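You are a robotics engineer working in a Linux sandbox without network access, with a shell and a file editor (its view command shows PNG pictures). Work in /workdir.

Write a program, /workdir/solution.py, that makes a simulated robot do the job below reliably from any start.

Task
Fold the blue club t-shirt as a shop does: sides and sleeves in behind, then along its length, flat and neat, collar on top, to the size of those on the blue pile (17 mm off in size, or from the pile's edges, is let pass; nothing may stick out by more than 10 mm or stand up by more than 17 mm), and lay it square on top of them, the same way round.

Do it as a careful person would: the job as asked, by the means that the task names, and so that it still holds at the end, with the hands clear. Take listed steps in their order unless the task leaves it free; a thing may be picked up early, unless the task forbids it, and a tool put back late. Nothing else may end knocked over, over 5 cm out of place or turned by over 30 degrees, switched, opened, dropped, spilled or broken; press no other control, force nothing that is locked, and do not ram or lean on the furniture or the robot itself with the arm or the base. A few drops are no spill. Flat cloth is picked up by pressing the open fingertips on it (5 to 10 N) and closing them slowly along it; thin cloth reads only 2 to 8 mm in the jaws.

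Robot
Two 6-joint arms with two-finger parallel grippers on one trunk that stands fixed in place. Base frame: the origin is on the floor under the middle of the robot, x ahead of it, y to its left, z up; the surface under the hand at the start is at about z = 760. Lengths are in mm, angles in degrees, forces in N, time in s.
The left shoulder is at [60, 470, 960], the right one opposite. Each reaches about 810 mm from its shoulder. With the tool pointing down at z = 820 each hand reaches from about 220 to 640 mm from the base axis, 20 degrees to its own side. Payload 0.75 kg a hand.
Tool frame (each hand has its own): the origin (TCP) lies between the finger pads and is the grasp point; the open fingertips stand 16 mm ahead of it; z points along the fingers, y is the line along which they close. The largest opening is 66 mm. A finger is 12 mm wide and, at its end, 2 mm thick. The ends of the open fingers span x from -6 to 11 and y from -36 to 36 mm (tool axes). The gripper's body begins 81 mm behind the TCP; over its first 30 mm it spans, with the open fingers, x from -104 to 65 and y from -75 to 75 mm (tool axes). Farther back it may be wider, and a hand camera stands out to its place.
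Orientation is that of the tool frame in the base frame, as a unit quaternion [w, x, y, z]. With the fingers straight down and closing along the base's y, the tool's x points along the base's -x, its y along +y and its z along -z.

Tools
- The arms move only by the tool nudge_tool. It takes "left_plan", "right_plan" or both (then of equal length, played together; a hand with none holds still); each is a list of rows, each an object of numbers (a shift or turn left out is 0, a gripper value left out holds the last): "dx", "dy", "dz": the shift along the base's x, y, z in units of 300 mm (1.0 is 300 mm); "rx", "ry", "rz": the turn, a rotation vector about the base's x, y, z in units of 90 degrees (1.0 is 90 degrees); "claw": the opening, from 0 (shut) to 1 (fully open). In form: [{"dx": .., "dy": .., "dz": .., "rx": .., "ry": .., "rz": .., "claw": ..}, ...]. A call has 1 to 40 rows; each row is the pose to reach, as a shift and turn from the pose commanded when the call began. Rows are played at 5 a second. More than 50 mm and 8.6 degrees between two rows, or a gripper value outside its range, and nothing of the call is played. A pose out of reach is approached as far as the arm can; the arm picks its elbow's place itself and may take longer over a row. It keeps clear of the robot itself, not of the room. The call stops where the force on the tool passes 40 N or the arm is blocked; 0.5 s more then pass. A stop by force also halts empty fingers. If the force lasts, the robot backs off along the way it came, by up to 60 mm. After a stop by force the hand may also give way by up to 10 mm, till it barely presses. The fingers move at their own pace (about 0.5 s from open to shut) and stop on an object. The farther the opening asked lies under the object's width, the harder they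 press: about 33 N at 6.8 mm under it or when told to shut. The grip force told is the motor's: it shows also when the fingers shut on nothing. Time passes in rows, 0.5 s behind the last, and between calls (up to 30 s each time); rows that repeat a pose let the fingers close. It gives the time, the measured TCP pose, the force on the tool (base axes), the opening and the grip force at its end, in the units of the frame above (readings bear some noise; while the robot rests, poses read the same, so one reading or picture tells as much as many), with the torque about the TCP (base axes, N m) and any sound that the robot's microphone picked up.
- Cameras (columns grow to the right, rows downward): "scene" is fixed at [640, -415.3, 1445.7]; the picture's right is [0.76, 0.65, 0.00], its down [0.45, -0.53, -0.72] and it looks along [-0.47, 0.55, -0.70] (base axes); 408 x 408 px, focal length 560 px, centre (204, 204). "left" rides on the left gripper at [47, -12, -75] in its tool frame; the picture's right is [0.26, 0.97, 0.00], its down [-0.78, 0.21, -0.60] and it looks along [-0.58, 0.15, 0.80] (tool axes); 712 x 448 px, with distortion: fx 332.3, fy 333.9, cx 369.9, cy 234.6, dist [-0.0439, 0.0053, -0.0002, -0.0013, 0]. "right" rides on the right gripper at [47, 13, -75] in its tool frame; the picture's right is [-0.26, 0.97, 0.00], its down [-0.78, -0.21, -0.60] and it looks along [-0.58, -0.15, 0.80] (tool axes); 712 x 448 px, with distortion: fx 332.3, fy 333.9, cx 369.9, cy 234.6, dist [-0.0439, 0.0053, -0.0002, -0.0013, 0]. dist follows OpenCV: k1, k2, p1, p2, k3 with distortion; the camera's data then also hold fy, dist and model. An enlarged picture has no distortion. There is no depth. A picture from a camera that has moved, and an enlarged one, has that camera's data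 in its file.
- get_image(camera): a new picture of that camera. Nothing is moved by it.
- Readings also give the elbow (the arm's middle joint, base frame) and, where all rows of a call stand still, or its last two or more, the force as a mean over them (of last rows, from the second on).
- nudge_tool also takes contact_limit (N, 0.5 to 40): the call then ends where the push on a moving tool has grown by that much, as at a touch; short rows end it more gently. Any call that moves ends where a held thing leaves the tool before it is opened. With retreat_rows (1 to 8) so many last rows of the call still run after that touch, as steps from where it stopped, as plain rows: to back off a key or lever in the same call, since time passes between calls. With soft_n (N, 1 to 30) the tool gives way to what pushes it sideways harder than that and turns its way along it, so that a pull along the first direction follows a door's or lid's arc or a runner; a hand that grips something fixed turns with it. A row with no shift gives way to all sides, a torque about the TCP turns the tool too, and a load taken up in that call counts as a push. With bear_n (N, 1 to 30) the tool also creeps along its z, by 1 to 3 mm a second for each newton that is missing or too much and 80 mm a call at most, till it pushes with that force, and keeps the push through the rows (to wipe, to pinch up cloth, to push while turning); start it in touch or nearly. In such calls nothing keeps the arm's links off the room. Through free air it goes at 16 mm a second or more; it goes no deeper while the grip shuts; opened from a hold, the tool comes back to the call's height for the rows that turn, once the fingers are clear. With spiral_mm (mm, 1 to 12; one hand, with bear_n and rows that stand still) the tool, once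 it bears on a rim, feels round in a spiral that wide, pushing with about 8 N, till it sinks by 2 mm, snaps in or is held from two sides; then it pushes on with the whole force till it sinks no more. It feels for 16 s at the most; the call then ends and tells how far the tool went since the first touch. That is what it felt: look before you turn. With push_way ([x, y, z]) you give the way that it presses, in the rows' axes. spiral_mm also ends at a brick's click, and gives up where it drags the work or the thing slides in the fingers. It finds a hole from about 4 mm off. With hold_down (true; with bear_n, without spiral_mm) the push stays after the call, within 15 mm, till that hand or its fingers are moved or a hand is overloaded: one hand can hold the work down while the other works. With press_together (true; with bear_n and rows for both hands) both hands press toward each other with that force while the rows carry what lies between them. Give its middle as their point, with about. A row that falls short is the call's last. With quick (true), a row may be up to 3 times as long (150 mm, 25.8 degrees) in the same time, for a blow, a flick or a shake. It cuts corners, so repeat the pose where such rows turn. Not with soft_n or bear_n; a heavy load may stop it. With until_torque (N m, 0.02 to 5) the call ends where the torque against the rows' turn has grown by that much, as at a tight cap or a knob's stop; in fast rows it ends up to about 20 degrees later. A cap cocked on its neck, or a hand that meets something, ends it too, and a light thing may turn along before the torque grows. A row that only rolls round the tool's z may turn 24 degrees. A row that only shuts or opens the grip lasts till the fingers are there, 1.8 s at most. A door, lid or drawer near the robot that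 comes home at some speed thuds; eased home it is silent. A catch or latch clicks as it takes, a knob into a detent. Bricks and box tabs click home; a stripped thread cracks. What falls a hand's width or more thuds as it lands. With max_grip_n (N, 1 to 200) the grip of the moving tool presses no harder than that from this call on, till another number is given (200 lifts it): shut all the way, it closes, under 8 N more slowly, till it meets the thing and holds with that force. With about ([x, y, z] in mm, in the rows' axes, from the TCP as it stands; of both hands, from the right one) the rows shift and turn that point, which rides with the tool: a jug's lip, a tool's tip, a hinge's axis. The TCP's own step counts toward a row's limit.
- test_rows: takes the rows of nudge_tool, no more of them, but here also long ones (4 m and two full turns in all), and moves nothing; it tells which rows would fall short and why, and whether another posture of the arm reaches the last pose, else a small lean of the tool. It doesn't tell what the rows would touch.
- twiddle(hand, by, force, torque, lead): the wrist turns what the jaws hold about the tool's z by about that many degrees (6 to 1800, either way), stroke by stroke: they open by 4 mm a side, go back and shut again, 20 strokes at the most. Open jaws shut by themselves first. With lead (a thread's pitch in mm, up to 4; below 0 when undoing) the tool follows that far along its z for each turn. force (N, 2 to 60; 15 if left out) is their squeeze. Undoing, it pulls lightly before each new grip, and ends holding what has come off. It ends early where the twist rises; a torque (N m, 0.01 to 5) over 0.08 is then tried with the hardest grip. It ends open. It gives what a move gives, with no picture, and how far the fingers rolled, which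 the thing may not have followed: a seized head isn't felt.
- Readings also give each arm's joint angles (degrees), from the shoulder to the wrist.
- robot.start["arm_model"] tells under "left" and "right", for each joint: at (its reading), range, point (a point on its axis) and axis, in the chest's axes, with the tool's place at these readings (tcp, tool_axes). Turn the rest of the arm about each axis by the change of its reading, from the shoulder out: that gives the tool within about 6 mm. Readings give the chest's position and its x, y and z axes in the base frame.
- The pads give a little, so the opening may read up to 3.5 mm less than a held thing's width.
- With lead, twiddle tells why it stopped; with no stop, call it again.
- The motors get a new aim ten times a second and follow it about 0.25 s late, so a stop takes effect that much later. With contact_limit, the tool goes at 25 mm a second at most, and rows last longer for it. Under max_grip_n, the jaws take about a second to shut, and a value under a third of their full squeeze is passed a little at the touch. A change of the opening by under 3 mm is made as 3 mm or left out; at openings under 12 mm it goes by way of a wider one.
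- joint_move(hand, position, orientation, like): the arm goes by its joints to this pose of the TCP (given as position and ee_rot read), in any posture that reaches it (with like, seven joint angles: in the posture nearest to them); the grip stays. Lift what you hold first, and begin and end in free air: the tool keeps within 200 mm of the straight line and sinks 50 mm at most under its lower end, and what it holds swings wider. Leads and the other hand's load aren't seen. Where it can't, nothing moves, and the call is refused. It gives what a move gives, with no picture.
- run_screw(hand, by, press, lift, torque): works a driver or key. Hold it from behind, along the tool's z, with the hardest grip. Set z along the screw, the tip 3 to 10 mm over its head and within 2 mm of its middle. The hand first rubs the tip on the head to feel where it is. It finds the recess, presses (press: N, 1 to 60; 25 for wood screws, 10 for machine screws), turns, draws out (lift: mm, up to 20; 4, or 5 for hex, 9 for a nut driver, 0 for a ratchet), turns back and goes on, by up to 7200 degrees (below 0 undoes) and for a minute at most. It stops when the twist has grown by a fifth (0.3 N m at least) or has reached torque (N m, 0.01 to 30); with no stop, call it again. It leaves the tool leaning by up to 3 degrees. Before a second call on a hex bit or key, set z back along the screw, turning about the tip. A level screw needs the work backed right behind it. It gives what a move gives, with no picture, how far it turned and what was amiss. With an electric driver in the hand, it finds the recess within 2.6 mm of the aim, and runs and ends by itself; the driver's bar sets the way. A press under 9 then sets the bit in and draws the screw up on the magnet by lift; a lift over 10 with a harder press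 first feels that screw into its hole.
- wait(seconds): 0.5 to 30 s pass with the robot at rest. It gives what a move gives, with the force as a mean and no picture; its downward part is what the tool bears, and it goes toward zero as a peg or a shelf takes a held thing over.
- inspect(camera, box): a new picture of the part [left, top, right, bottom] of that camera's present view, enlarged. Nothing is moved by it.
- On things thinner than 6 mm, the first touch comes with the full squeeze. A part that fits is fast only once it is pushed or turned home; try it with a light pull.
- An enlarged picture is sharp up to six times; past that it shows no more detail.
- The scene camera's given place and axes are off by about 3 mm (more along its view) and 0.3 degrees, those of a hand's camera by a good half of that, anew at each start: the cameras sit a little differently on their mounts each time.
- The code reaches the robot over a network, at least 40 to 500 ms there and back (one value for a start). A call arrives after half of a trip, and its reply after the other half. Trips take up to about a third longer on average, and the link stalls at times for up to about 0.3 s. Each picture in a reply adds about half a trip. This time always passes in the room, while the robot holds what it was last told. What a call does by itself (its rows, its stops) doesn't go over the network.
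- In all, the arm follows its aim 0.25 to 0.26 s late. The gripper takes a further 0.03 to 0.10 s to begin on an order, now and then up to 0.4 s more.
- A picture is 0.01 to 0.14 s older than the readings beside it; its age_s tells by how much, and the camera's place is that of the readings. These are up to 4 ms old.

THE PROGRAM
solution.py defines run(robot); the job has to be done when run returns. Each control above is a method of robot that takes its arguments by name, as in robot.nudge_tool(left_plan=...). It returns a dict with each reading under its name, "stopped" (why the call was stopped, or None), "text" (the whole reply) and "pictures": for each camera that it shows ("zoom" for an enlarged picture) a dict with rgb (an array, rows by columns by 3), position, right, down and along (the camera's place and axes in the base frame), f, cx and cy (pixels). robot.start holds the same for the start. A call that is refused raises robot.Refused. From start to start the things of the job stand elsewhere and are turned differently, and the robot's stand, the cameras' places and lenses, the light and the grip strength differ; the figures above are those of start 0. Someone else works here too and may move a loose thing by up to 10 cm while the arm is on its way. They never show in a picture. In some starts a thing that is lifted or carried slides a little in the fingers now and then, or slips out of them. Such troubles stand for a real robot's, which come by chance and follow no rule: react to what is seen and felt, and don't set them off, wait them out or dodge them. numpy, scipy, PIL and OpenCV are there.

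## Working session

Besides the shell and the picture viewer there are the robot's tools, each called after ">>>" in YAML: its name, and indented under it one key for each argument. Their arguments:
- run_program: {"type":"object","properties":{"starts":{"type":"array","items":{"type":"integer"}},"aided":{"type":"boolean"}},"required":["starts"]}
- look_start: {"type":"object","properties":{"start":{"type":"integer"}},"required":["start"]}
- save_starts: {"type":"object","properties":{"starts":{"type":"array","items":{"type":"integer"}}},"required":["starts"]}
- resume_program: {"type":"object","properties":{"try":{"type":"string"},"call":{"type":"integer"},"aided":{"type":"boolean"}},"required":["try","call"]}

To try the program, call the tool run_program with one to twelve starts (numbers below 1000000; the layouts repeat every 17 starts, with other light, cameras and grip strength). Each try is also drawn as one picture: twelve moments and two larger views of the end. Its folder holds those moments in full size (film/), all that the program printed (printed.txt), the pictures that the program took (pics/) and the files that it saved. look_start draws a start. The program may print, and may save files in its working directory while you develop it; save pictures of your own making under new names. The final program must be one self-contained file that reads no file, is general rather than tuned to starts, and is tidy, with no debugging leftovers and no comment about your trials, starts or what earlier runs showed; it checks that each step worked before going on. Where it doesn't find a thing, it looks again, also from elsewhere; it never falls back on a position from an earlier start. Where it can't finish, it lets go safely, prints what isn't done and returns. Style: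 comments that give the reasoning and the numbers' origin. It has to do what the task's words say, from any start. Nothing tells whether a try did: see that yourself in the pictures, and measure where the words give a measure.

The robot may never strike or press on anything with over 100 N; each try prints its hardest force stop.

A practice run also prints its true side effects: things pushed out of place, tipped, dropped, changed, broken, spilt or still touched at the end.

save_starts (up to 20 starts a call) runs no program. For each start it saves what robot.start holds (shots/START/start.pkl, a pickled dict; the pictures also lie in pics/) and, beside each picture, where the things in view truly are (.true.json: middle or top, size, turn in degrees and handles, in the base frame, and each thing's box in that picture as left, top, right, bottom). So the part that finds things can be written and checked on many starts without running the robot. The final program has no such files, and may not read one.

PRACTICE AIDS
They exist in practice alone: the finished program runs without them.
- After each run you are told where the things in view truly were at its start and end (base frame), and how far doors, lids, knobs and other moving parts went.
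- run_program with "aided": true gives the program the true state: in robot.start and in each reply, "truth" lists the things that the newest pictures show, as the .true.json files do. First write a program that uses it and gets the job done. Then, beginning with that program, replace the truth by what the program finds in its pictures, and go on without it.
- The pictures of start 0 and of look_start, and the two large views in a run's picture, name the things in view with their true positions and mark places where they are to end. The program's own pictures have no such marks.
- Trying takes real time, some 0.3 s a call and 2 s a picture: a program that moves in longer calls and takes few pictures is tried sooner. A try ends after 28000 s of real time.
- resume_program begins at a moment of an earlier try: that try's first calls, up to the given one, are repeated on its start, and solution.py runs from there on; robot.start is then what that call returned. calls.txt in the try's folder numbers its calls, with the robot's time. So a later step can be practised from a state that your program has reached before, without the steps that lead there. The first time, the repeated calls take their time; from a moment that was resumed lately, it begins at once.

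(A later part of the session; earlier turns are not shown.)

```bash
cd /workdir && cat src/d_sight.py src/e_cloth.py
```

```text
# ---------------------------------------------------------------- what lies on the table

BLUE = 0.15   # the shirts' blueness is over 0.3 even in shade; that of the cover and the print is under 0.05

# Shapes are in mm: (toward the collar, to the left of that). The pile's were measured on its top shirt.
PILE_TOP = 42.0
PILE_LENGTH, PILE_WIDTH = 222.0, 180.0


def mirrored(half):
    """A whole outline from its left half."""
    half = np.array(half, float)
    return np.vstack([half, half[::-1] * (1, -1)])


PILE_OUTLINE = mirrored([(-110, 70), (-102, 83), (-75, 87), (80, 90), (90, 84), (99, 61), (108, 50), (98, 20)])
PILE_PRINT = mirrored([(-80, 12), (-55, 12), (2, 36)])


def cells_in(polygon):
    mask = np.zeros(GRID_SHAPE, np.uint8)
    cv2.fillPoly(mask, [np.int32(np.round(to_cells(polygon) * 8))], 1, shift=3)
    return mask > 0


def sample(image, xy):
    """Values of a top view at table points."""
    cells = to_cells(xy)
    return ndimage.map_coordinates(image.astype(np.float32), [cells[..., 1], cells[..., 0]], order=1, mode="nearest")


def depth_in(mask):
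    """Distance from the mask's rim in mm, positive inside."""
    inside, outside = (cv2.distanceTransform(m.astype(np.uint8), cv2.DIST_L2, 5) for m in (mask, ~mask))
    return np.where(mask, inside - 0.5, 0.5 - outside) * CELL


def largest_part(mask):
    count, labels, stats, _ = cv2.connectedComponentsWithStats(mask.astype(np.uint8))
    return labels == 1 + np.argmax(stats[1:, cv2.CC_STAT_AREA]) if count > 1 else mask


def along_rim(polygon, spacing=6.0):
    """Evenly spaced points on a polygon."""
    pieces = zip(polygon, np.roll(polygon, -1, 0))
    return np.vstack([np.linspace(a, b, max(1, int(norm(b - a) / spacing)), endpoint=False) for a, b in pieces])


class Frame:
    """A place on the table with a heading in degrees."""

    def __init__(self, origin, angle):
        self.origin, self.angle = np.array(origin, float), float(angle)
        self.axes = np.array([heading(angle), across(heading(angle))])

    def __call__(self, points):
        return self.origin + np.asarray(points, float) @ self.axes

    def local(self, xy):
        return (np.asarray(xy, float)[..., :2] - self.origin) @ self.axes.T


def search_shape(evidence, polygons, rim):
    """The frame in which a shape (an outline, then its holes) covers most of the evidence (-1 to 1) and
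    least of it lies just outside the points of its `rim`; with the share that agrees."""
    coarse = 4
    small = cv2.resize(evidence.astype(np.float32), None, fx=1 / coarse, fy=1 / coarse, interpolation=cv2.INTER_AREA)
    size, middle = CELL * coarse, (polygons[0].min(0) + polygons[0].max(0)) / 2
    half = int(np.linalg.norm(polygons[0] - middle, axis=1).max() / size) + 6
    best = (-np.inf, None)
    for angle in range(0, 360, 4):
        turned = Frame((half, half), angle)
        body, band = np.zeros((2, 2 * half + 1, 2 * half + 1), np.uint8)
        cv2.fillPoly(body, [np.int32(np.round(turned((p - middle) / size)[:, ::-1] * 8)) for p in polygons], 1, shift=3)
        band[tuple(np.int32(np.round(turned((rim - middle) / size))).T)] = 1
        weights = np.float32(np.where(grow(band, 3), 2.0 * body - 1, 0.3 * body))
        scores = cv2.filter2D(small, -1, weights / np.abs(weights).sum(), borderType=cv2.BORDER_CONSTANT)
        _, score, _, cell = cv2.minMaxLoc(scores)
        if score > best[0]:
            place = Frame(from_cells((np.array(cell) + 0.5) * coarse - 0.5), angle)
            best = (score, Frame(place(-middle), angle))
    return best


def snap(frame, points, mask, seen, scale=3.0):
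    """Move a frame till its points lie on the mask's rim; points far from the rim count little."""
    depth, known = depth_in(mask), shrink(seen, 3)

    def moved(x):
        return Frame(frame.origin + x[:2] * 10, frame.angle + x[2] * 3)

    points = points[sample(known, frame(points)) > 0.5]
    if len(points) < 10:
        return frame
    return moved(least_squares(lambda x: sample(depth, moved(x)(points)), np.zeros(3), loss="cauchy",
                               f_scale=scale, diff_step=None, x_scale=1.0, jac="3-point").x)


def table_edge(views):
    """The x at which the red cover begins; the table's edge runs along y."""
    colours, seen = top_view(views)
    colours = colours.astype(np.float32) + 5
    red = (colours[..., 0] > 2 * colours[..., 1]) & (colours[..., 0] > 1.6 * colours[..., 2])
    middle = np.abs(GRID_XY[0, :, 1] - 150) < 350
    share = red[:, middle].sum(1) / np.maximum(seen[:, middle].sum(1), 50)
    covered = np.flatnonzero(ndimage.minimum_filter1d(share, 15, origin=-7) > 0.04)
    if not len(covered):
        raise Trouble("the table's edge is not in view")
    return float(GRID_XY[covered[0], 0, 0])


def blue_in(views, height):
    """Where the views show blue at this height, and where they show anything."""
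    colours, seen = top_view(views, height)
    return (blueness(cv2.GaussianBlur(colours, (0, 0), 0.8)) > BLUE) & seen, seen


def find_pile(views):
    """The frame of the pile's top shirt, by its outline and its print; None if it is not in view."""
    blue, seen = blue_in(views, PILE_TOP - 5)
    score, frame = search_shape(2.0 * blue - seen, [PILE_OUTLINE, PILE_PRINT], np.vstack([along_rim(PILE_OUTLINE), along_rim(PILE_PRINT)]))
    print('DBG pile score', round(score, 2))
    if score < 0.55:
        return None
    solid = ndimage.binary_fill_holes(shrink(grow(blue, 5), 5))
    return snap(frame, along_rim(PILE_OUTLINE), solid, seen)


class Sight:
    """The loose shirt from above: its outline, and its print."""

    def __init__(self, views, pile, height=6.0):
        self.views, self.height = views, height
        votes = np.zeros(GRID_SHAPE, np.float32)
        self.seen = np.zeros(GRID_SHAPE, bool)
        for view in views:
            colours, seen, coarse = view.from_above(height)
            if pile is not None:
                seen &= ~self.behind(pile, view, height)
            tint = blueness(cv2.GaussianBlur(colours, (0, 0), 0.8))
            # A raised fold hides the cover from one side only, so red that is seen outweighs blue.
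            # Grey may be cover, but also print, deep shade or an arm.
            light = colours.max(2)
            blue = tint > BLUE * np.clip(light / 70, 0.35, 1)   # in deep shade all colours fade
            vote = np.where(blue, 1.0, np.where(tint < -0.25, -4.0, -0.9 * (light > 60)))
            votes += seen * vote / np.maximum(coarse, 0.7) ** 3
            self.seen |= seen
        self.blue = grow(shrink(votes > 0, 1), 1)
        # The print is white: gaps of its size within the blue are cloth too.
        self.cloth = ndimage.binary_fill_holes(largest_part(shrink(grow(self.blue, 4), 4)))
        self.area = self.cloth.sum() * CELL ** 2
        self.points = GRID_XY[self.cloth].astype(float)
        self.depth = depth_in(self.cloth)

    @staticmethod
    def behind(pile, view, height):
        """The cells that the pile hides from a camera; its lower shirt may stand out by 15 mm."""
        corners = pile(mirrored([(-PILE_LENGTH / 2 - 12, PILE_WIDTH / 2 + 15), (PILE_LENGTH / 2 + 15, PILE_WIDTH / 2 + 15)]))
        above = view.place[2] - TABLE_Z
        shadow = view.place[:2] + (corners - view.place[:2]) * (above - height) / (above - PILE_TOP)
        return cells_in(cv2.convexHull(np.float32(np.vstack([corners, shadow])))[:, 0])

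    def tip(self, way, inset=15.0):
        """The spot just inside the cloth's farthest end in this direction, and the way that end points."""
        inner = self.points[sample(self.depth, self.points) > 4]
        end = inner[np.argmax(inner @ way)]
        near = self.points[np.linalg.norm(self.points - end, axis=1) < 40]
        out = unit(end - near.mean(0))
        return end - out * (inset - 5), out

    def corner(self, near, out, radius):
        """The cloth's corner that points toward `out`, within `radius` of `near`; None if there is none."""
        inner = self.points[sample(self.depth, self.points) > 3]
        inner = inner[np.linalg.norm(inner - near, axis=1) < radius + 8]
        corner = inner[np.argmax(inner @ out)] + out * 4 if len(inner) else None
        return corner if len(inner) and norm(corner - near) < radius else None

    def ends(self):
        """The two tips that lie farthest apart, the left one first."""
        hull = cv2.convexHull(np.float32(self.points))[:, 0].astype(float)
        gaps = hull[:, None] - hull
        way = unit(gaps[np.unravel_index(np.argmax(np.linalg.norm(gaps, axis=2)), gaps.shape[:2])])
        way = way * np.sign(way[1] or 1)
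        return self.tip(way), self.tip(-way)

    def reach(self, point, way, most=70.0):
        """How far the cloth goes on from a point in this direction; negative if it ends before the point."""
        steps = np.arange(-most, most, 0.5)
        inside = sample(self.depth, point + np.outer(steps, way)) > 0
        return float(steps[np.flatnonzero(inside)[-1]]) if inside.any() else -most

    def agrees(self, view, pile, spot):
        """Whether a closer picture still shows the cloth round this spot where it was."""
        close = Sight([view], pile)
        zone = close.seen & self.seen & (np.linalg.norm(GRID_XY - spot[:2].astype(np.float32), axis=2) < 90)
        wrong = zone & ((close.blue & (self.depth < -14)) | (~close.blue & shrink(self.blue, 8)))
        return wrong.sum() < 0.12 * zone.sum() + 30


# The shirt as it lies flat, from the middle of its hem; measured on pictures of it.
SHIRT = mirrored([(0, 157), (242, 159), (236, 200), (315, 248), (372, 165), (408, 72), (424, 53), (412, 35)])
SHIRT_PRINT = mirrored([(200, 55), (228, 55), (322, 45)])
SHIRT_LENGTH, SHIRT_SIDE = 424.0, 157.0
SLEEVE_TIP = SHIRT[3]


def cut(polygon, point, away):
    """What is left of a polygon when all beyond `point`, in the direction `away`, is taken off."""
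    beyond = (polygon - point) @ np.asarray(away, float)
    kept = []
    for a, b, over_a, over_b in zip(polygon, np.roll(polygon, -1, 0), beyond, np.roll(beyond, -1)):
        if over_a <= 0:
            kept.append(a)
        if over_a * over_b < 0:
            kept.append(a + (b - a) * over_a / (over_a - over_b))
    return np.array(kept)


def between(left, right):
    """The shirt between two lines along it."""
    return cut(cut(SHIRT, (0, left), (0, 1)), (0, right), (0, -1))


class Lie:
    """Where a flat part of the shirt lies. Only its true edges are fitted, unless it is `whole`."""

    def __init__(self, sight, part, whole=False):
        rim = along_rim(part)
        rim = rim[[whole or cv2.pointPolygonTest(np.float32(SHIRT), tuple(point), True) < 1.5 for point in rim]]
        _, frame = search_shape(2.0 * sight.cloth - sight.seen, [part], rim)
        self.frame = frame = snap(frame, rim, sight.cloth, sight.seen)
        self.misfit = float(np.minimum(np.abs(sample(sight.depth, frame(rim))), 15).mean())
        # Only the front bears a print.
        self.front = (cells_in(frame(SHIRT_PRINT)) & sight.cloth & ~sight.blue).sum() * CELL ** 2 > 200


def flat_side(sight):
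    """The lie of a sleeve with its shoulder and the collar, and its side (1 or -1); None if none lies flat."""
    part = np.vstack([SHIRT[1:11], [(380, -60), (330, 10), (260, 110)]])
    lie, side = min(((Lie(sight, part * (1, side)), side) for side in (1, -1)), key=lambda known: known[0].misfit)
    print('DBG side', round(lie.misfit, 1), side, lie.front, round(lie.frame.angle))
    return (lie, side) if lie.misfit < 3.8 else None   # mm; true fits are off by 1 to 3.5, false ones by 4 and more


# ---------------------------------------------------------------- handling cloth

# Hand poses (x, y, height, facing, lean) whose pictures together show the whole work place,
# and those that show the pile's side of the table.
OVER_SHIRT = {"left": (325, 195, 420, -60, 0), "right": (350, -445, 435, 105, -12)}
OVER_PILE = {"left": (290, 400, 420, -15, -4), "right": (374, -300, 400, 10, -8)}


def outlook(places, ahead=0.0):
    return {hand: Pose(at((x + ahead, y), height), tool_axes(facing, lean), JAWS)
            for hand, (x, y, height, facing, lean) in places.items()}


def both(opening):
    return dict.fromkeys(HANDS, opening)


class Bench:
    """The table with the pile on it, and the plain moves of work with cloth."""

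    def __init__(self, robot):
        self.rig = rig = Rig(robot)
        pictures = robot.start["pictures"]
        views = [View(pictures["scene"], "scene")] + [rig.view(hand, pictures[hand]) for hand in HANDS]
        for places in (OVER_PILE, OVER_SHIRT):
            rig.go(outlook(places))
            views += [rig.look(hand) for hand in HANDS]
        rig.map = TableMap(views)
        for hand, view in zip(HANDS, views[-2:]):
            rig.arms[hand].note(view)
        self.edge = table_edge(views)
        self.set_pile(find_pile(views[-4:]))
        self.sight = Sight(views[-2:], self.pile)

    def set_pile(self, frame):
        self.pile = frame
        for arm in self.rig.arms.values():
            arm.pile = frame

    def look(self, hands):
        """Pictures from these hands; what they show of the cover for the first time extends the map."""
        views = [self.rig.look(hand) for hand in hands]
        for view in views:
            if view.located:
                self.rig.map.add(view, only_new=True)
        return views

    def survey(self, height=6.0):
        """Look at the shirt from above with both hands; its widest part is so high."""
        self.rig.go(outlook(OVER_SHIRT, 0.9 * max(0.0, self.edge - 240)))
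        self.sight = Sight(self.look(HANDS), self.pile, height)
        return self.sight

    def stances(self, grips, spin=0.0, most=MOST_TURN):
        """Poses for pinches (for each hand a spot, and the way that the ridge is to run) after which the
        wrists can still turn by `spin`; None if they are out of reach."""
        if any(spot is None for spot, _ in grips.values()):
            return None
        turns = (-MOST_TURN - min(spin, 0), most - max(spin, 0))
        return self.rig.stances({hand: (at(spot), ridge, turns) for hand, (spot, ridge) in grips.items()})

    def take(self, choose, openings, least=0.3, height=1.5):
        """Pinch the cloth at the poses that `choose` picks from the sight; a miss is followed by a fresh look."""
        for miss in range(3):
            poses = choose()
            if poses is None:
                raise Trouble("the cloth is out of reach")
            if self.pinch(poses, openings, height - 2 * miss):
                if all(least < self.rig.arms[hand].opening < 22 for hand in poses):
                    return
                self.let_go(openings)
            self.survey(self.sight.height)
        raise Trouble("the fingers got no hold of the cloth")

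    def pinch(self, poses, openings, height):
        """Shut the fingers on the table at these poses, unless a look from close by shows the shirt moved."""
        rig = self.rig
        rig.go({**outlook(OVER_PILE), **{hand: pose.shifted(UP * 75, JAWS) for hand, pose in poses.items()}})
        if not all([self.sight.agrees(rig.look(hand), self.pile, pose.tip) for hand, pose in poses.items()]):
            print('DBG moved')
            return False
        rig.go({hand: pose.shifted(UP * (height + 26), openings[hand]) for hand, pose in poses.items()})
        for above in (20.0, 0.0):
            rig.settle({hand: pose.tip + UP * (height + above) for hand, pose in poses.items()}, tries=1)
        rig.grip(dict.fromkeys(poses, 0.0), **({"max_grip_n": self.squeeze} if self.squeeze else {}))
        print('DBG pinch', {h: (rig.pose(h).tip - p.tip, rig.arms[h].opening, round(p.facing()), round(np.degrees(np.arccos(min(1, -p.axes[2, 2]))))) for h, p in poses.items()})
        return True

    def check_hold(self, hands):
        for hand in hands:
            if self.rig.arms[hand].opening < 0.2:   # empty jaws read 0, two layers of cloth about 2
                raise Trouble("the cloth has slipped from the %s hand" % hand)

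    def let_go(self, openings, onward=None):
        """Open the fingers and lift them. At the end of a fold the hands move `onward` as they open, so
        that the rear fingers don't push the fold back but stroke the pinched ends flat."""
        rig = self.rig
        if onward is None or self.sweep is None:
            rig.grip(openings)
        else:
            rig.grip(dict.fromkeys(openings, 13.0))
            rig.go(*({hand: rig.pose(hand).shifted(np.r_[onward * (opening / 2 - 6 + more), 0.2 * more + 1], opening)
                      for hand, opening in openings.items()} for more in (0, self.sweep)), step=9, fine=True)
        rig.go({hand: rig.pose(hand).shifted(UP * 90) for hand in openings})

    def put_down(self):
        """After a mishap: lower whatever the hands still hold onto the free part of the table, and let go."""
        arms = self.rig.arms
        holding = [hand for hand in HANDS if 0.2 <= arms[hand].opening < 22]
        try:
            tips = {hand: self.rig.pose(hand).tip for hand in holding}
            if holding and max(tip[2] for tip in tips.values()) > TABLE_Z + 40:
                middle = np.mean(list(tips.values()), 0)
                shift = np.array([self.edge + 150, min(middle[1], -80.0), middle[2]]) - middle
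                self.rig.go(*({hand: arms[hand].upright(np.r_[(tip + shift)[:2], z]) for hand, tip in tips.items()}
                              for z in (max(middle[2], TABLE_Z + 200), TABLE_Z + 35)), linked=True)
        finally:
            self.let_go(both(40.0))

    def lay_line(self, start, end):
        """Hang the shirt from the right hand and lay it in a line: its farthest corner comes to lie free."""
        rig = self.rig
        lifted = rig.pose("right").shifted(UP * 100)
        rig.go({"right": lifted}, {"right": Pose(at(start, 540), tool_axes(5))}, stay=3)
        self.check_hold(["right"])
        rig.go(*({"right": Pose(tip, tool_axes(5))} for tip in (at(start, 510), at(end + unit(start - end) * 60, 30), at(end, 18))))
        self.let_go({"right": 30.0})


class Hold:
    """The shirt in both hands. Moves are given in a frame that goes with the shirt, and the wrists turn with it.

    A place is (frame, d, n, height); each of the last three is one number, or one for each hand.
    """

    def __init__(self, bench, frame):
        self.bench, self.rig, self.angle = bench, bench.rig, frame.angle
        poses = [self.rig.pose(hand) for hand in HANDS]
        self.d, self.n = frame.local([pose.tip for pose in poses]).T
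        straights = [bearing(pose.tip - self.rig.arms[hand].shoulder) for hand, pose in zip(HANDS, poses)]
        self.facings = [straight + wrap(pose.facing() - straight) for straight, pose in zip(straights, poses)]

    def grips(self, frame, *place):
        """For each hand: the hand's name, its arm, where its fingertips are, and its turn."""
        for hand, facing, d, n, height in zip(HANDS, self.facings, *(np.broadcast_to(value, 2) for value in place)):
            arm, tip = self.rig.arms[hand], at(frame((d, n)), height)
            turn = facing + wrap(frame.angle - self.angle) - bearing(tip - arm.shoulder)
            yield hand, arm, tip, np.clip(turn, -MOST_TURN, MOST_TURN)

    def poses(self, *place):
        return {hand: arm.upright(tip, None, turn) for hand, arm, tip, turn in self.grips(*place)}

    def move(self, *places, **options):
        self.rig.go(*(self.poses(*place) for place in places), linked=True, **options)
        self.bench.check_hold(HANDS)

    def lower(self, *places, step=18.0):
        """The same, slowly, and ending just at the last place with the fingertips level if they can be."""
        last = self.rig.stances({hand: (tip, bearing(tip - arm.shoulder) + turn, np.clip((turn - 30, turn + 30), -MOST_TURN, MOST_TURN))
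                                 for hand, arm, tip, turn in self.grips(*places[-1])}) or self.poses(*places[-1])
        self.rig.go(*(self.poses(*place) for place in places[:-1]), last, linked=True, step=step)
        self.rig.settle({hand: pose.tip for hand, pose in last.items()}, 2.5, 1)
        print('DBG lowered', {h: (self.rig.pose(h).tip - p.tip, self.rig.arms[h].opening, round(p.facing()), round(np.degrees(np.arccos(min(1, -p.axes[2, 2]))))) for h, p in last.items()})
        self.bench.check_hold(HANDS)
```

```bash
cd /workdir && cat src/f_fold.py src/g_pile.py
```

```text
# ---------------------------------------------------------------- spreading and folding

HALF_WIDTH = 92.0
PACKET_LENGTH = 222.0
HEM_PINCH, SHOULDER = np.array([12.0, 149.0]), np.array([361.0, 158.0])
DOWN_SLEEVE = unit(SLEEVE_TIP - SHIRT[4])


class Folder(Bench):

    def left_bound(self):
        """The y up to which the shirt and the left hand may go without touching the pile."""
        return min(self.pile(PILE_OUTLINE)[:, 1].min() - 55, 60.0)

    def line_out(self, pick):
        """Lay the shirt in a line to the right, from the first tip that `pick` names and the right hand reaches."""
        def choose():
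            return next(filter(None, (self.stances({"right": (spot, bearing(out))}) for spot, out in pick())), None)

        self.take(choose, {"right": 42.0})
        self.lay_line(np.array([self.edge + 150, 15.0]), np.array([self.edge + 170, -505.0]))
        self.survey()

    def line_ends(self):
        return self.stances({hand: (spot, bearing(out)) for hand, (spot, out) in zip(HANDS, self.sight.ends())})

    def diagonal(self):
        """A shirt that was laid by both sleeves has its hem flat and far: the poses that take the hem's
        left corner, or the side as near to it as the arm reaches, and the right sleeve. Else None."""
        lie = Lie(self.sight, cut(SHIRT, (200, 0), (1, 0)))
        print('DBG T', round(lie.misfit, 1), round(lie.frame.angle))
        if lie.misfit > 4.5 or abs(wrap(lie.frame.angle - 180)) > 30:
            return None
        tip, out = self.sight.tip(heading(-110))
        spots = (lie.frame((d, -HEM_PINCH[1] + 4)) for d in np.arange(HEM_PINCH[0], 150, 8))
        return next(filter(None, (self.stances({"left": (spot, -40), "right": (tip, bearing(out))}, 40) for spot in spots)), None)

    def open_out(self, choose):
        """Take the shirt by two far tips and lay it toward the robot: a sleeve comes to lie flat on the far side."""
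        self.take(choose, both(36.0))
        left, right = (self.rig.pose(hand).tip[:2] for hand in HANDS)
        lying, laid = Frame(left, bearing(right - left)), Frame((max(self.edge + 20, 270.0), self.left_bound()), -90)
        hold = Hold(self, lying)
        d = hold.d
        hold.move((lying, d, 0, 70), (laid, d, 365, 370), stay=3)
        hold.move((laid, d, 365, 345), (laid, d, 30, 32), (laid, d, 0, 20), step=30)
        self.let_go(both(30.0))
        self.survey()

    def hem_spot(self, frame, side, radius):
        """Where to pinch the hem's corner on this side; None if it isn't within `radius` of its place."""
        corner = np.array([0, SHIRT_SIDE])
        found = self.sight.corner(frame(corner * (1, side)), unit((-1, side)) @ frame.axes, radius)
        return None if found is None else found + ((HEM_PINCH - corner) * (1, side)) @ frame.axes

    def far_side(self):
        """The lie of a far side that is flat, with its hem on the left, and the poses that take it; else None."""
        lie, side = flat_side(self.sight) or (None, 0)
        if side == 1 and abs(wrap(lie.frame.angle + 90)) < 75:
            frame = lie.frame
            poses = self.stances({"left": (self.hem_spot(frame, 1, 120), frame.angle),
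                                  "right": (frame(SHOULDER + DOWN_SLEEVE * self.gather / 2), frame.angle + bearing(DOWN_SLEEVE) - 90)}, wrap(-90 - frame.angle))
            return poses and (lie, poses)
        return None

    def turn_over(self):
        """Hang the shirt by the hem's corner and the shoulder of its far side and lay it toward the robot.

        If it comes to lie on its face, that side is folded over at once, and True is returned.
        """
        lies = []

        def choose():
            lie, poses = self.far_side() or (None, None)
            lies.append(lie)
            return poses

        openings = {"left": 34.0, "right": self.gather}
        self.take(choose, openings)
        lying, fold = lies[-1].frame, lies[-1].front
        laid = Frame((max(self.edge + 117, 390.0), 5.0) if fold else (max(self.edge + 140, 400.0), min(self.left_bound(), 40.0)), -90)
        hold = Hold(self, lying)
        d = HEM_PINCH[0] + np.array([0, min(SHOULDER[0] - HEM_PINCH[0] + 3, np.ptp(hold.d) + 40)])
        print('DBG side hold', hold.d, hold.n, d)
        middle = Frame((lying((0, SHIRT_SIDE)) + laid((0, 215))) / 2, -90 + wrap(lying.angle + 90) / 2)
        drop = np.array([0, 24])
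        hold.move((lying, hold.d, hold.n - drop, 60), (middle, d, 0, 250 + drop), (laid, d, (215, 270), 405 + drop), stay=3)
        lay = (laid, d, (215, 270), 385 + drop), (laid, d, 185, 288 + drop), (laid, d, -70, 65 + drop)
        if fold:
            hold.move(*lay, (laid, d, (-122, -140), (40, 55)), step=25)
            hold.lower(*((laid, d, n, height) for n, height in (((-92, -88), (42, 62)), ((-68, -35), (32, 50)), ((-54, 0), (20, 34)), ((-50, -4), (10, 13)))))
            dbg_hang(self, 'over', at(laid((200, 0)), 30), 240)
        else:
            hold.move(*lay, (laid, d, -135 - drop, 20), step=25)
        self.let_go(openings)
        self.survey()
        return fold

    def near_fold(self, frame):
        """How far from the shirt's middle the near fold lies, at the hem and at the sleeve's tip, and how crooked it is."""
        ds = np.arange(20.0, 380, 10)
        widths = np.array([self.sight.reach(frame((d, -HALF_WIDTH)), -frame.axes[1], 45) + HALF_WIDTH for d in ds])
        line = np.polyfit(ds, widths, 1)
        return np.polyval(line, (HEM_PINCH[0], SLEEVE_TIP[0])), np.abs(widths - np.polyval(line, ds)).max()

    def half_folded(self):
        """The lie of the shirt on its face with a neat near fold; None if it lies otherwise."""
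        lie = Lie(self.sight, cut(SHIRT, (0, -70), (0, -1)))
        widths, crooked = self.near_fold(lie.frame)
        print('DBG half', round(lie.misfit, 1), lie.front, lie.frame.origin, round(lie.frame.angle), widths, round(crooked))
        neat = lie.misfit < 4.3 and np.abs(widths - (82, 88)).max() < 20 and crooked < 12
        return lie if neat and not lie.front else None

    def loose_tips(self):
        """The tip that stands off from the line last held, as hanging from that one unrolls the rest; then others."""
        sight = self.sight
        (left, _), (right, _) = sight.ends()
        way = across(unit(left - right))
        off = (sight.points - left) @ way
        return [sight.tip(way * np.sign(off.max() + off.min()))] + self.right_tips()

    def right_tips(self):
        return [self.sight.tip(heading(way), 18) for way in (-90, -135, 180)]

    def sleeve_tips(self):
        """The tip of a sleeve that lies flat, if there is one."""
        lie, side = flat_side(self.sight) or (None, 0)
        return [(lie.frame((SLEEVE_TIP - (3, 14)) * (1, side)), np.array([0, side]) @ lie.frame.axes)] if lie else []

    def spread(self):
        """Work the heap open till it lies face down with its near side folded in."""
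        for round in range(12):
            if _LOG['clock'] > self.patience: break
            _LOG['round'] = tag = _LOG.get('round', -1) + 1
            try:
                if self.far_side():
                    done = self.turn_over() and self.half_folded()
                    snapshot(self, 'b%d_turn' % tag)
                    if done:
                        return
                    continue
                if self.diagonal():
                    self.open_out(self.diagonal)
                    snapshot(self, 'b%d_diag' % tag)
                    continue
                if self.sleeve_tips():
                    self.line_out(lambda: self.sleeve_tips() + self.right_tips())
                else:
                    self.line_out(self.loose_tips if tag else self.right_tips)
                    snapshot(self, 'b%d_first' % tag, state=False)
                    self.line_out(lambda: self.sight.ends())
                snapshot(self, 'b%d_line' % tag, state=False)
                self.open_out(self.line_ends)
                snapshot(self, 'b%d_open' % tag)
            except Trouble as trouble:
                print('TROUBLE', trouble)
                self.put_down()
                self.survey()
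                snapshot(self, 'b%d_trouble' % tag, state=False)
        raise Trouble("the shirt could not be spread out")

    def fold_far(self):
        """Roll the far side over, low, by the hem's corner and the sleeve's tip, till the strip is as wide as the pile."""
        frames = []

        def choose():
            lie = self.half_folded()
            if lie is None:
                raise Trouble("the near fold has come undone")
            frame = lie.frame
            frames.append(frame)
            tip = self.sight.corner(frame(SLEEVE_TIP), unit((0.2, 1)) @ frame.axes, 32)
            return self.stances({"left": (self.hem_spot(frame, 1, 32), frame.angle),
                                 "right": (None if tip is None else tip + (-5, -self.cuff) @ frame.axes, frame.angle)})

        self.take(choose, both(32.0))
        frame = frames[-1]
        hold = Hold(self, frame)
        d, fold = hold.d + (-1, 4), np.array([165, 180]) - self.near_fold(frame)[0] + (14, 19)
        print('DBG far', 'hold', hold.d, hold.n, 'fold', fold)
        flap = hold.n - fold
        hold.lower(*((frame, d, fold + flap * share, height) for share, height in
                     ((0.9, (20, 30)), (0.45, (36, 65)), (0, (42, 78)), (-0.55, (32, 58)), (-1, (10, 19)))))
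        self.let_go(both(32.0), -frame.axes[1])
        self.survey(8.0)

    def sides(self, frame, ds):
        """The n of the folded shirt's two sides at each d: the right one, then the left one."""
        return np.array([[side * (self.sight.reach(frame((d, side * 85)), frame.axes[1] * side, 50) + 85) for side in (-1, 1)] for d in ds])

    def end(self, frame, d, way, ns):
        """The d of the folded shirt's end near `d` at each n; `way` is 1 toward the collar, else -1."""
        return np.array([d + way * self.sight.reach(frame((d, n)), frame.axes[0] * way, 55) for n in ns])

    def centred(self, frame, ds):
        """The frame moved onto the line midway between the sides."""
        slope, offset = np.polyfit(ds, self.sides(frame, ds).mean(1), 1)
        return Frame(frame((0, offset)), frame.angle + np.degrees(slope))

    def strip(self):
        """The frame of the shirt with both sides folded in, from the middle of its hem; its collar is on the right."""
        frame = Lie(self.sight, between(86, -86), whole=True).frame
        frame = frame if abs(wrap(frame.angle + 90)) < 90 else Frame(frame((SHIRT_LENGTH - 10, 0)), frame.angle + 180)
        ds = np.arange(20, 381, 20)
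        frame = self.centred(frame, ds)
        sides, ns = self.sides(frame, ds), np.arange(-60, 61, 10)
        print('DBG strip', frame.origin, round(frame.angle), 'widths', np.ptp(sides, axis=1)[::3], 'hem', self.end(frame, 0, -1, ns)[::3],
              'collar', self.end(frame, 410, 1, np.arange(-75, 76, 15)))
        if np.abs(sides).max() > 103 or np.abs(sides[ds > 200]).min() < 70:
            raise Trouble("the sides are not folded in straight")
        return frame

    def fold_hem(self):
        """Lift the hem, draw the strip toward the middle of the table by it, and lay the hem on the shoulders."""
        frames = []

        def choose():
            frame = self.strip()
            frames.append(frame)
            ns = self.sides(frame, (15, 25, 35)).mean(0) + (14, -14)
            return self.stances({hand: (frame((d + 12, n)), frame.angle + 90) for hand, d, n in zip(HANDS, self.end(frame, 0, -1, ns), ns)})

        self.take(choose, both(self.hem_bite), 1.2)
        lying, ns, ds = frames[-1], np.arange(-75.0, 76, 5), np.arange(320.0, 385, 4)
        ends = self.end(lying, 410, 1, ns)
        shoulders, top = np.vstack([np.c_[ends, ns]] + [np.c_[ds, side] for side in self.sides(lying, ds).T]), ends.mean()
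        hold = Hold(self, lying)
        # The pinch that lies farther in has less cloth below it; both must pull alike, or the strip swerves.
        n, ahead = hold.n + (-2, 2), hold.d - hold.d.mean()
        laid = Frame(lying((lying((top, 0))[1] + 198, 0)), lying.angle)
        print('DBG hem', 'hold', hold.d, hold.n, 'laid', laid.origin, laid.angle, 'top', top)
        hold.move((lying, hold.d, n, 45), (lying, ahead - 25, n, 120), (laid, 92 + 0.7 * ahead, n, 190 - 0.7 * ahead), step=22, stay=1)
        hold.move(*((laid, d, n, height - 0.7 * ahead) for d, height in ((125, 178), (200, 150), (280, 110))), step=22)
        views = self.look(HANDS)
        dump_views('hemmid', views, laid=(laid.origin, laid.angle), edge=self.edge, shoulders=shoulders)
        laid = self.slid(laid, shoulders, views)
        land = top - self.gap - ahead / 2
        hold.lower((laid, land - 25, n, 60), (laid, land, n, 22), step=22)
        self.let_go(both(self.hem_bite), laid.axes[0])
        self.survey(8.0)

    def slid(self, frame, outline, views):
        """The frame moved to where these views show the outline, which is that of an end toward the collar."""
        blue, seen = blue_in(views, 5.0)
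        depth, known = depth_in(shrink(grow(blue, 2), 2)), shrink(seen, 3)
        shifts = np.mgrid[-45:46:1.5, -45:46:3].reshape(2, -1).T
        points = frame(outline + shifts[:, None])
        off = np.where(sample(known, points) > 0.5, np.minimum(np.abs(sample(depth, points)), 8), 4).mean(1)
        best = np.argmin(off + 0.02 * np.abs(shifts[:, 1]))
        print('DBG slid', shifts[best], off[best])
        return Frame(frame(shifts[best]), frame.angle)

    def packet(self):
        """The frame of the folded shirt, from the middle of its fold toward the collar, and its length."""
        box = mirrored([(0, 90), (PACKET_LENGTH - 10, 90)])
        frame = Lie(self.sight, box, whole=True).frame
        frame = Frame(frame(box.mean(0)), -90 + wrap(2 * (frame.angle + 90)) / 2)
        ds, ns = np.arange(-80, 71, 10), np.arange(-60, 61, 10)
        frame = self.centred(frame, ds)
        fold, collar, sides = self.end(frame, -110, -1, ns), self.end(frame, 110, 1, ns), self.sides(frame, ds)
        print('DBG packet', frame.origin, round(frame.angle), 'width', np.ptp(sides, axis=1)[::3], 'fold', fold[::3], 'collar', collar)
        length = collar.max() - fold.mean()
        if not 200 < length < 275 or np.abs(sides).max() > 105:
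            raise Trouble("the folded shirt is not of the pile's size")
        return Frame(frame((fold.mean(), 0)), frame.angle), length

# ---------------------------------------------------------------- the pile

SHARPEST = 0.24   # degrees a millimetre: two fingertips steer the pile round a radius of 240 mm


def pushed(poses, face, length, turn):
    """Where piles (rows of x, y, angle) get by an arc; `face` is the push's way from the collar's, in degrees."""
    way = np.radians(poses[..., 2] + face + turn / 2)
    return poses + np.stack(np.broadcast_arrays(length * np.cos(way), length * np.sin(way), turn), -1)


def points_of(poses, points):
    """Points of the pile for each of many poses: an array of poses by points by x and y."""
    cos, sin = (f(np.radians(poses[:, 2:])) for f in (np.cos, np.sin))
    d, n = np.asarray(points, float).T
    return np.stack([poses[:, :1] + d * cos - n * sin, poses[:, 1:2] + d * sin + n * cos], -1)


def pose_of(frame):
    return np.r_[frame.origin, wrap(frame.angle)]


class Mover(Folder):

    def see_pile(self):
        """Find the pile afresh from straight above it."""
        views = []
        for turn in (40, -40):
            self.rig.go({"left": self.rig.arms["left"].gaze(at(self.pile.origin, PILE_TOP), turn, -15, 420)})
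            views += self.look(["left"])
        self.pile_views = views
        frame = find_pile(views)
        if frame is None:
            raise Trouble("the pile is not in view")
        self.set_pile(frame)
        print('DBG pile', pose_of(frame), pile_truth())

    def push(self, face, length, turn):
        """Push the pile along an arc with both open fingertips, low on one of its sides."""
        rig, start = self.rig, pose_of(self.pile)
        half = (PILE_WIDTH if face % 180 else PILE_LENGTH) / 2 + 8
        self.set_pile(None)

        def behind(share, gap, height):
            pile = pushed(start, face, length * share, turn * share)
            tip = at(pile[:2] - heading(pile[2] + face) * (half + gap), height)
            # Pushing toward its own shoulder the hand goes backward, as the wrist can't roll that far.
            facing = pile[2] + face
            backward = abs(wrap(facing - bearing(tip - rig.arms["left"].shoulder))) > 125
            return {"left": Pose(tip, tool_axes(facing + 180 * backward, 0 if backward else 10), JAWS)}

        def low():
            """The height that leaves the lower fingertip 3 mm over the table, after a look at the cover."""
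            located = rig.look("left").located
            print('DBG low', located, rig.pose("left").tip, 33 * rig.pose("left").axes[2, 1])
            return 3.0 + 33 * abs(rig.pose("left").axes[2, 1])

        done = 0.0
        try:
            rig.go(behind(0, 35, 120), behind(0, 35, 55))
            low()
            rig.go(behind(0, 35, 24))
            height = low()
            rig.settle({"left": behind(0, 28, height + 1)["left"].tip}, 2, 1)
            for part in np.array_split(np.linspace(0, 1, 2 + int(length / 20)), 1 + int(length / 80)):
                rig.go(*(behind(share, 0, height) for share in part), step=12, fine=True)
                height, done = low(), part[-1]
        except Trouble as trouble:   # the next look at the pile tells how far it has got
            print('TROUBLE in push', trouble)
        end = pushed(start, face, length * done, turn * done)
        back = np.r_[-heading(end[2] + face), 0.0]
        rig.go(*({"left": rig.pose("left").shifted(back * away + UP * up)} for away, up in ((22, 8), (35, 120))))
        print('DBG pushed', face, length, turn, end)
        self.set_pile(Frame(end[:2], end[2]))

    def next_push(self, miss, barred):
        """The first of the one or two pushes that leave the least `miss` (mm, for rows of poses)."""
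        legs = np.array([(face, length, length * SHARPEST * steer) for face in (0, 90, 180, 270)
                         for length in np.arange(0, 310, 10.0) for steer in np.linspace(-1, 1, 9 if length else 1)])
        effort = 0.02 * legs[:, 1] + 0.05 * np.abs(legs[:, 2]) + 3 * (legs[:, 1] > 0)
        first = pushed(pose_of(self.pile), *legs.T)
        best = (np.inf, None)
        for i in np.flatnonzero((barred(first) <= 0) & (legs[:, 1] > 0)):
            ends = pushed(first[i], *legs.T)
            best = min(best, (effort[i] + np.min(effort + miss(ends) + np.maximum(barred(ends), 0)), i))
        return legs[best[1]]

    def bring_within_reach(self, left_end):
        shoulder = self.rig.arms["right"].shoulder[:2]
        box = mirrored([(-111, 92), (111, 92)])

        def barred(poses):
            corners = points_of(poses, box)
            return np.maximum(self.edge + 10 - corners[..., 0].min(1), left_end + 30 - corners[..., 1].min(1))

        def miss(poses, reach=745.0):
            return np.maximum(np.linalg.norm(points_of(poses, [(130, -78)])[:, 0] - shoulder, axis=1) - reach, 0)

        for _ in range(5):
            if miss(pose_of(self.pile)[None], 772.0)[0] <= 0:
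                return
            self.push(*self.next_push(miss, barred))
            self.see_pile()
        raise Trouble("the pile could not be brought within reach")

    def stack(self):
        """Hang the packet by the corners of its fold and lay it on the pile, toward the robot, with the collar trailing."""
        packets = []

        def choose():
            frame, length = self.packet()
            packets.append((frame, length))
            ns = self.sides(frame, (25, 35, 45)).mean(0) + (self.side_in, -self.side_in)
            ds = [self.end(frame, 0, -1, n * np.array([0.5, 0.6, 0.7, 0.8])).mean() + self.inset for n in ns]
            return self.stances({hand: (frame((d, n)), frame.angle + 90 + slant) for hand, d, n, slant in zip(HANDS, ds, ns, self.slant)},
                                wrap(self.pile.angle + 180 - frame.angle) + 35, 90)

        self.take(choose, both(self.bite), 1.0, 1.0)
        lying, length = packets[-1]
        hold = Hold(self, lying)
        n, free = hold.n + (-2, 2), length - 8
        print('DBG flip hold', hold.d, hold.n, 'length', length)
        # The frame of the landing: from the fingertips' last place, away from the collar.
        laid = Frame(self.pile((self.land, 0)), self.pile.angle + 180)
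        middle = Frame((lying((0.6 * free, 0)) + laid((-free, 0))) / 2, lying.angle + wrap(laid.angle - lying.angle) / 2)
        high = self.top + free + 20
        hold.move((lying, hold.d, n, 45), (lying, 0.2 * free, n, 0.6 * free), (lying, 0.45 * free, n, 0.9 * free), (lying, 0.6 * free, n, high),
                  (middle, 0, n, high), (laid, -free - 10, n, high - 6), step=22, stay=2)
        dbg_hang(self, 'hang')
        hold.lower(*((laid, (free + 10) * (ahead - 1), n, self.top + free * up + 14)
                     for ahead, up in ((0.15, 0.89), (0.38, 0.72), (0.62, 0.48), (0.85, 0.2), (1.0, 0.0))))
        dump_views('laid', self.look(HANDS), edge=self.edge, pile=(self.pile.origin, self.pile.angle))
        print('DBG landed', {h: (self.pile.local(self.rig.pose(h).tip), self.rig.pose(h).tip[2] - 760 - self.top, self.rig.pose(h).axes[:, 2], round(self.rig.pose(h).facing())) for h in HANDS})
        shirt_report(self, 'landed'); dbg_hang(self, 'landed', at(self.pile((-60, 0)), 60), 150)
        self.rig.grip(both(16.0))
        self.rig.go(*({hand: self.rig.pose(hand).shifted(np.r_[laid.axes[0] * out, up], 30.0) for hand in HANDS}
                      for out, up in ((8, 16), (28, 15), (44, 8), (52, 25), (52, 90))), step=14, fine=True)
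        dbg_hang(self, 'stroked', at(self.pile((-60, 0)), 60), 150)

    def pat(self, spots):
        """Press the shirt down on the pile with the left hand's open fingertips."""
        def over(d, n, height):
            return {"left": Pose(at(self.pile((d, n)), self.top + height), tool_axes(self.pile.angle), JAWS)}

        for d, n in spots:
            self.rig.go(over(d + 20, n, 75), over(d + 10, n, 40), over(d, n, 10), step=20, stay=1)
            print('DBG pat', self.pile.local(self.rig.pose("left").tip), self.rig.pose("left").tip[2] - 760 - self.top)
            self.rig.go(over(d, n, 75))

    def bring_home(self, home):
        box = mirrored([(-111, 92), (111, 92)])

        def barred(poses):
            return self.edge + 5 - points_of(poses, box)[..., 0].min(1)

        def miss(poses):
            return np.linalg.norm(poses[:, :2] - home[:2], axis=1) + 1.5 * np.abs(wrap(poses[:, 2] - home[2]))

        for _ in range(3):
            if miss(pose_of(self.pile)[None])[0] <= 30:
                return
            self.push(*self.next_push(miss, barred))
            self.see_pile()
```

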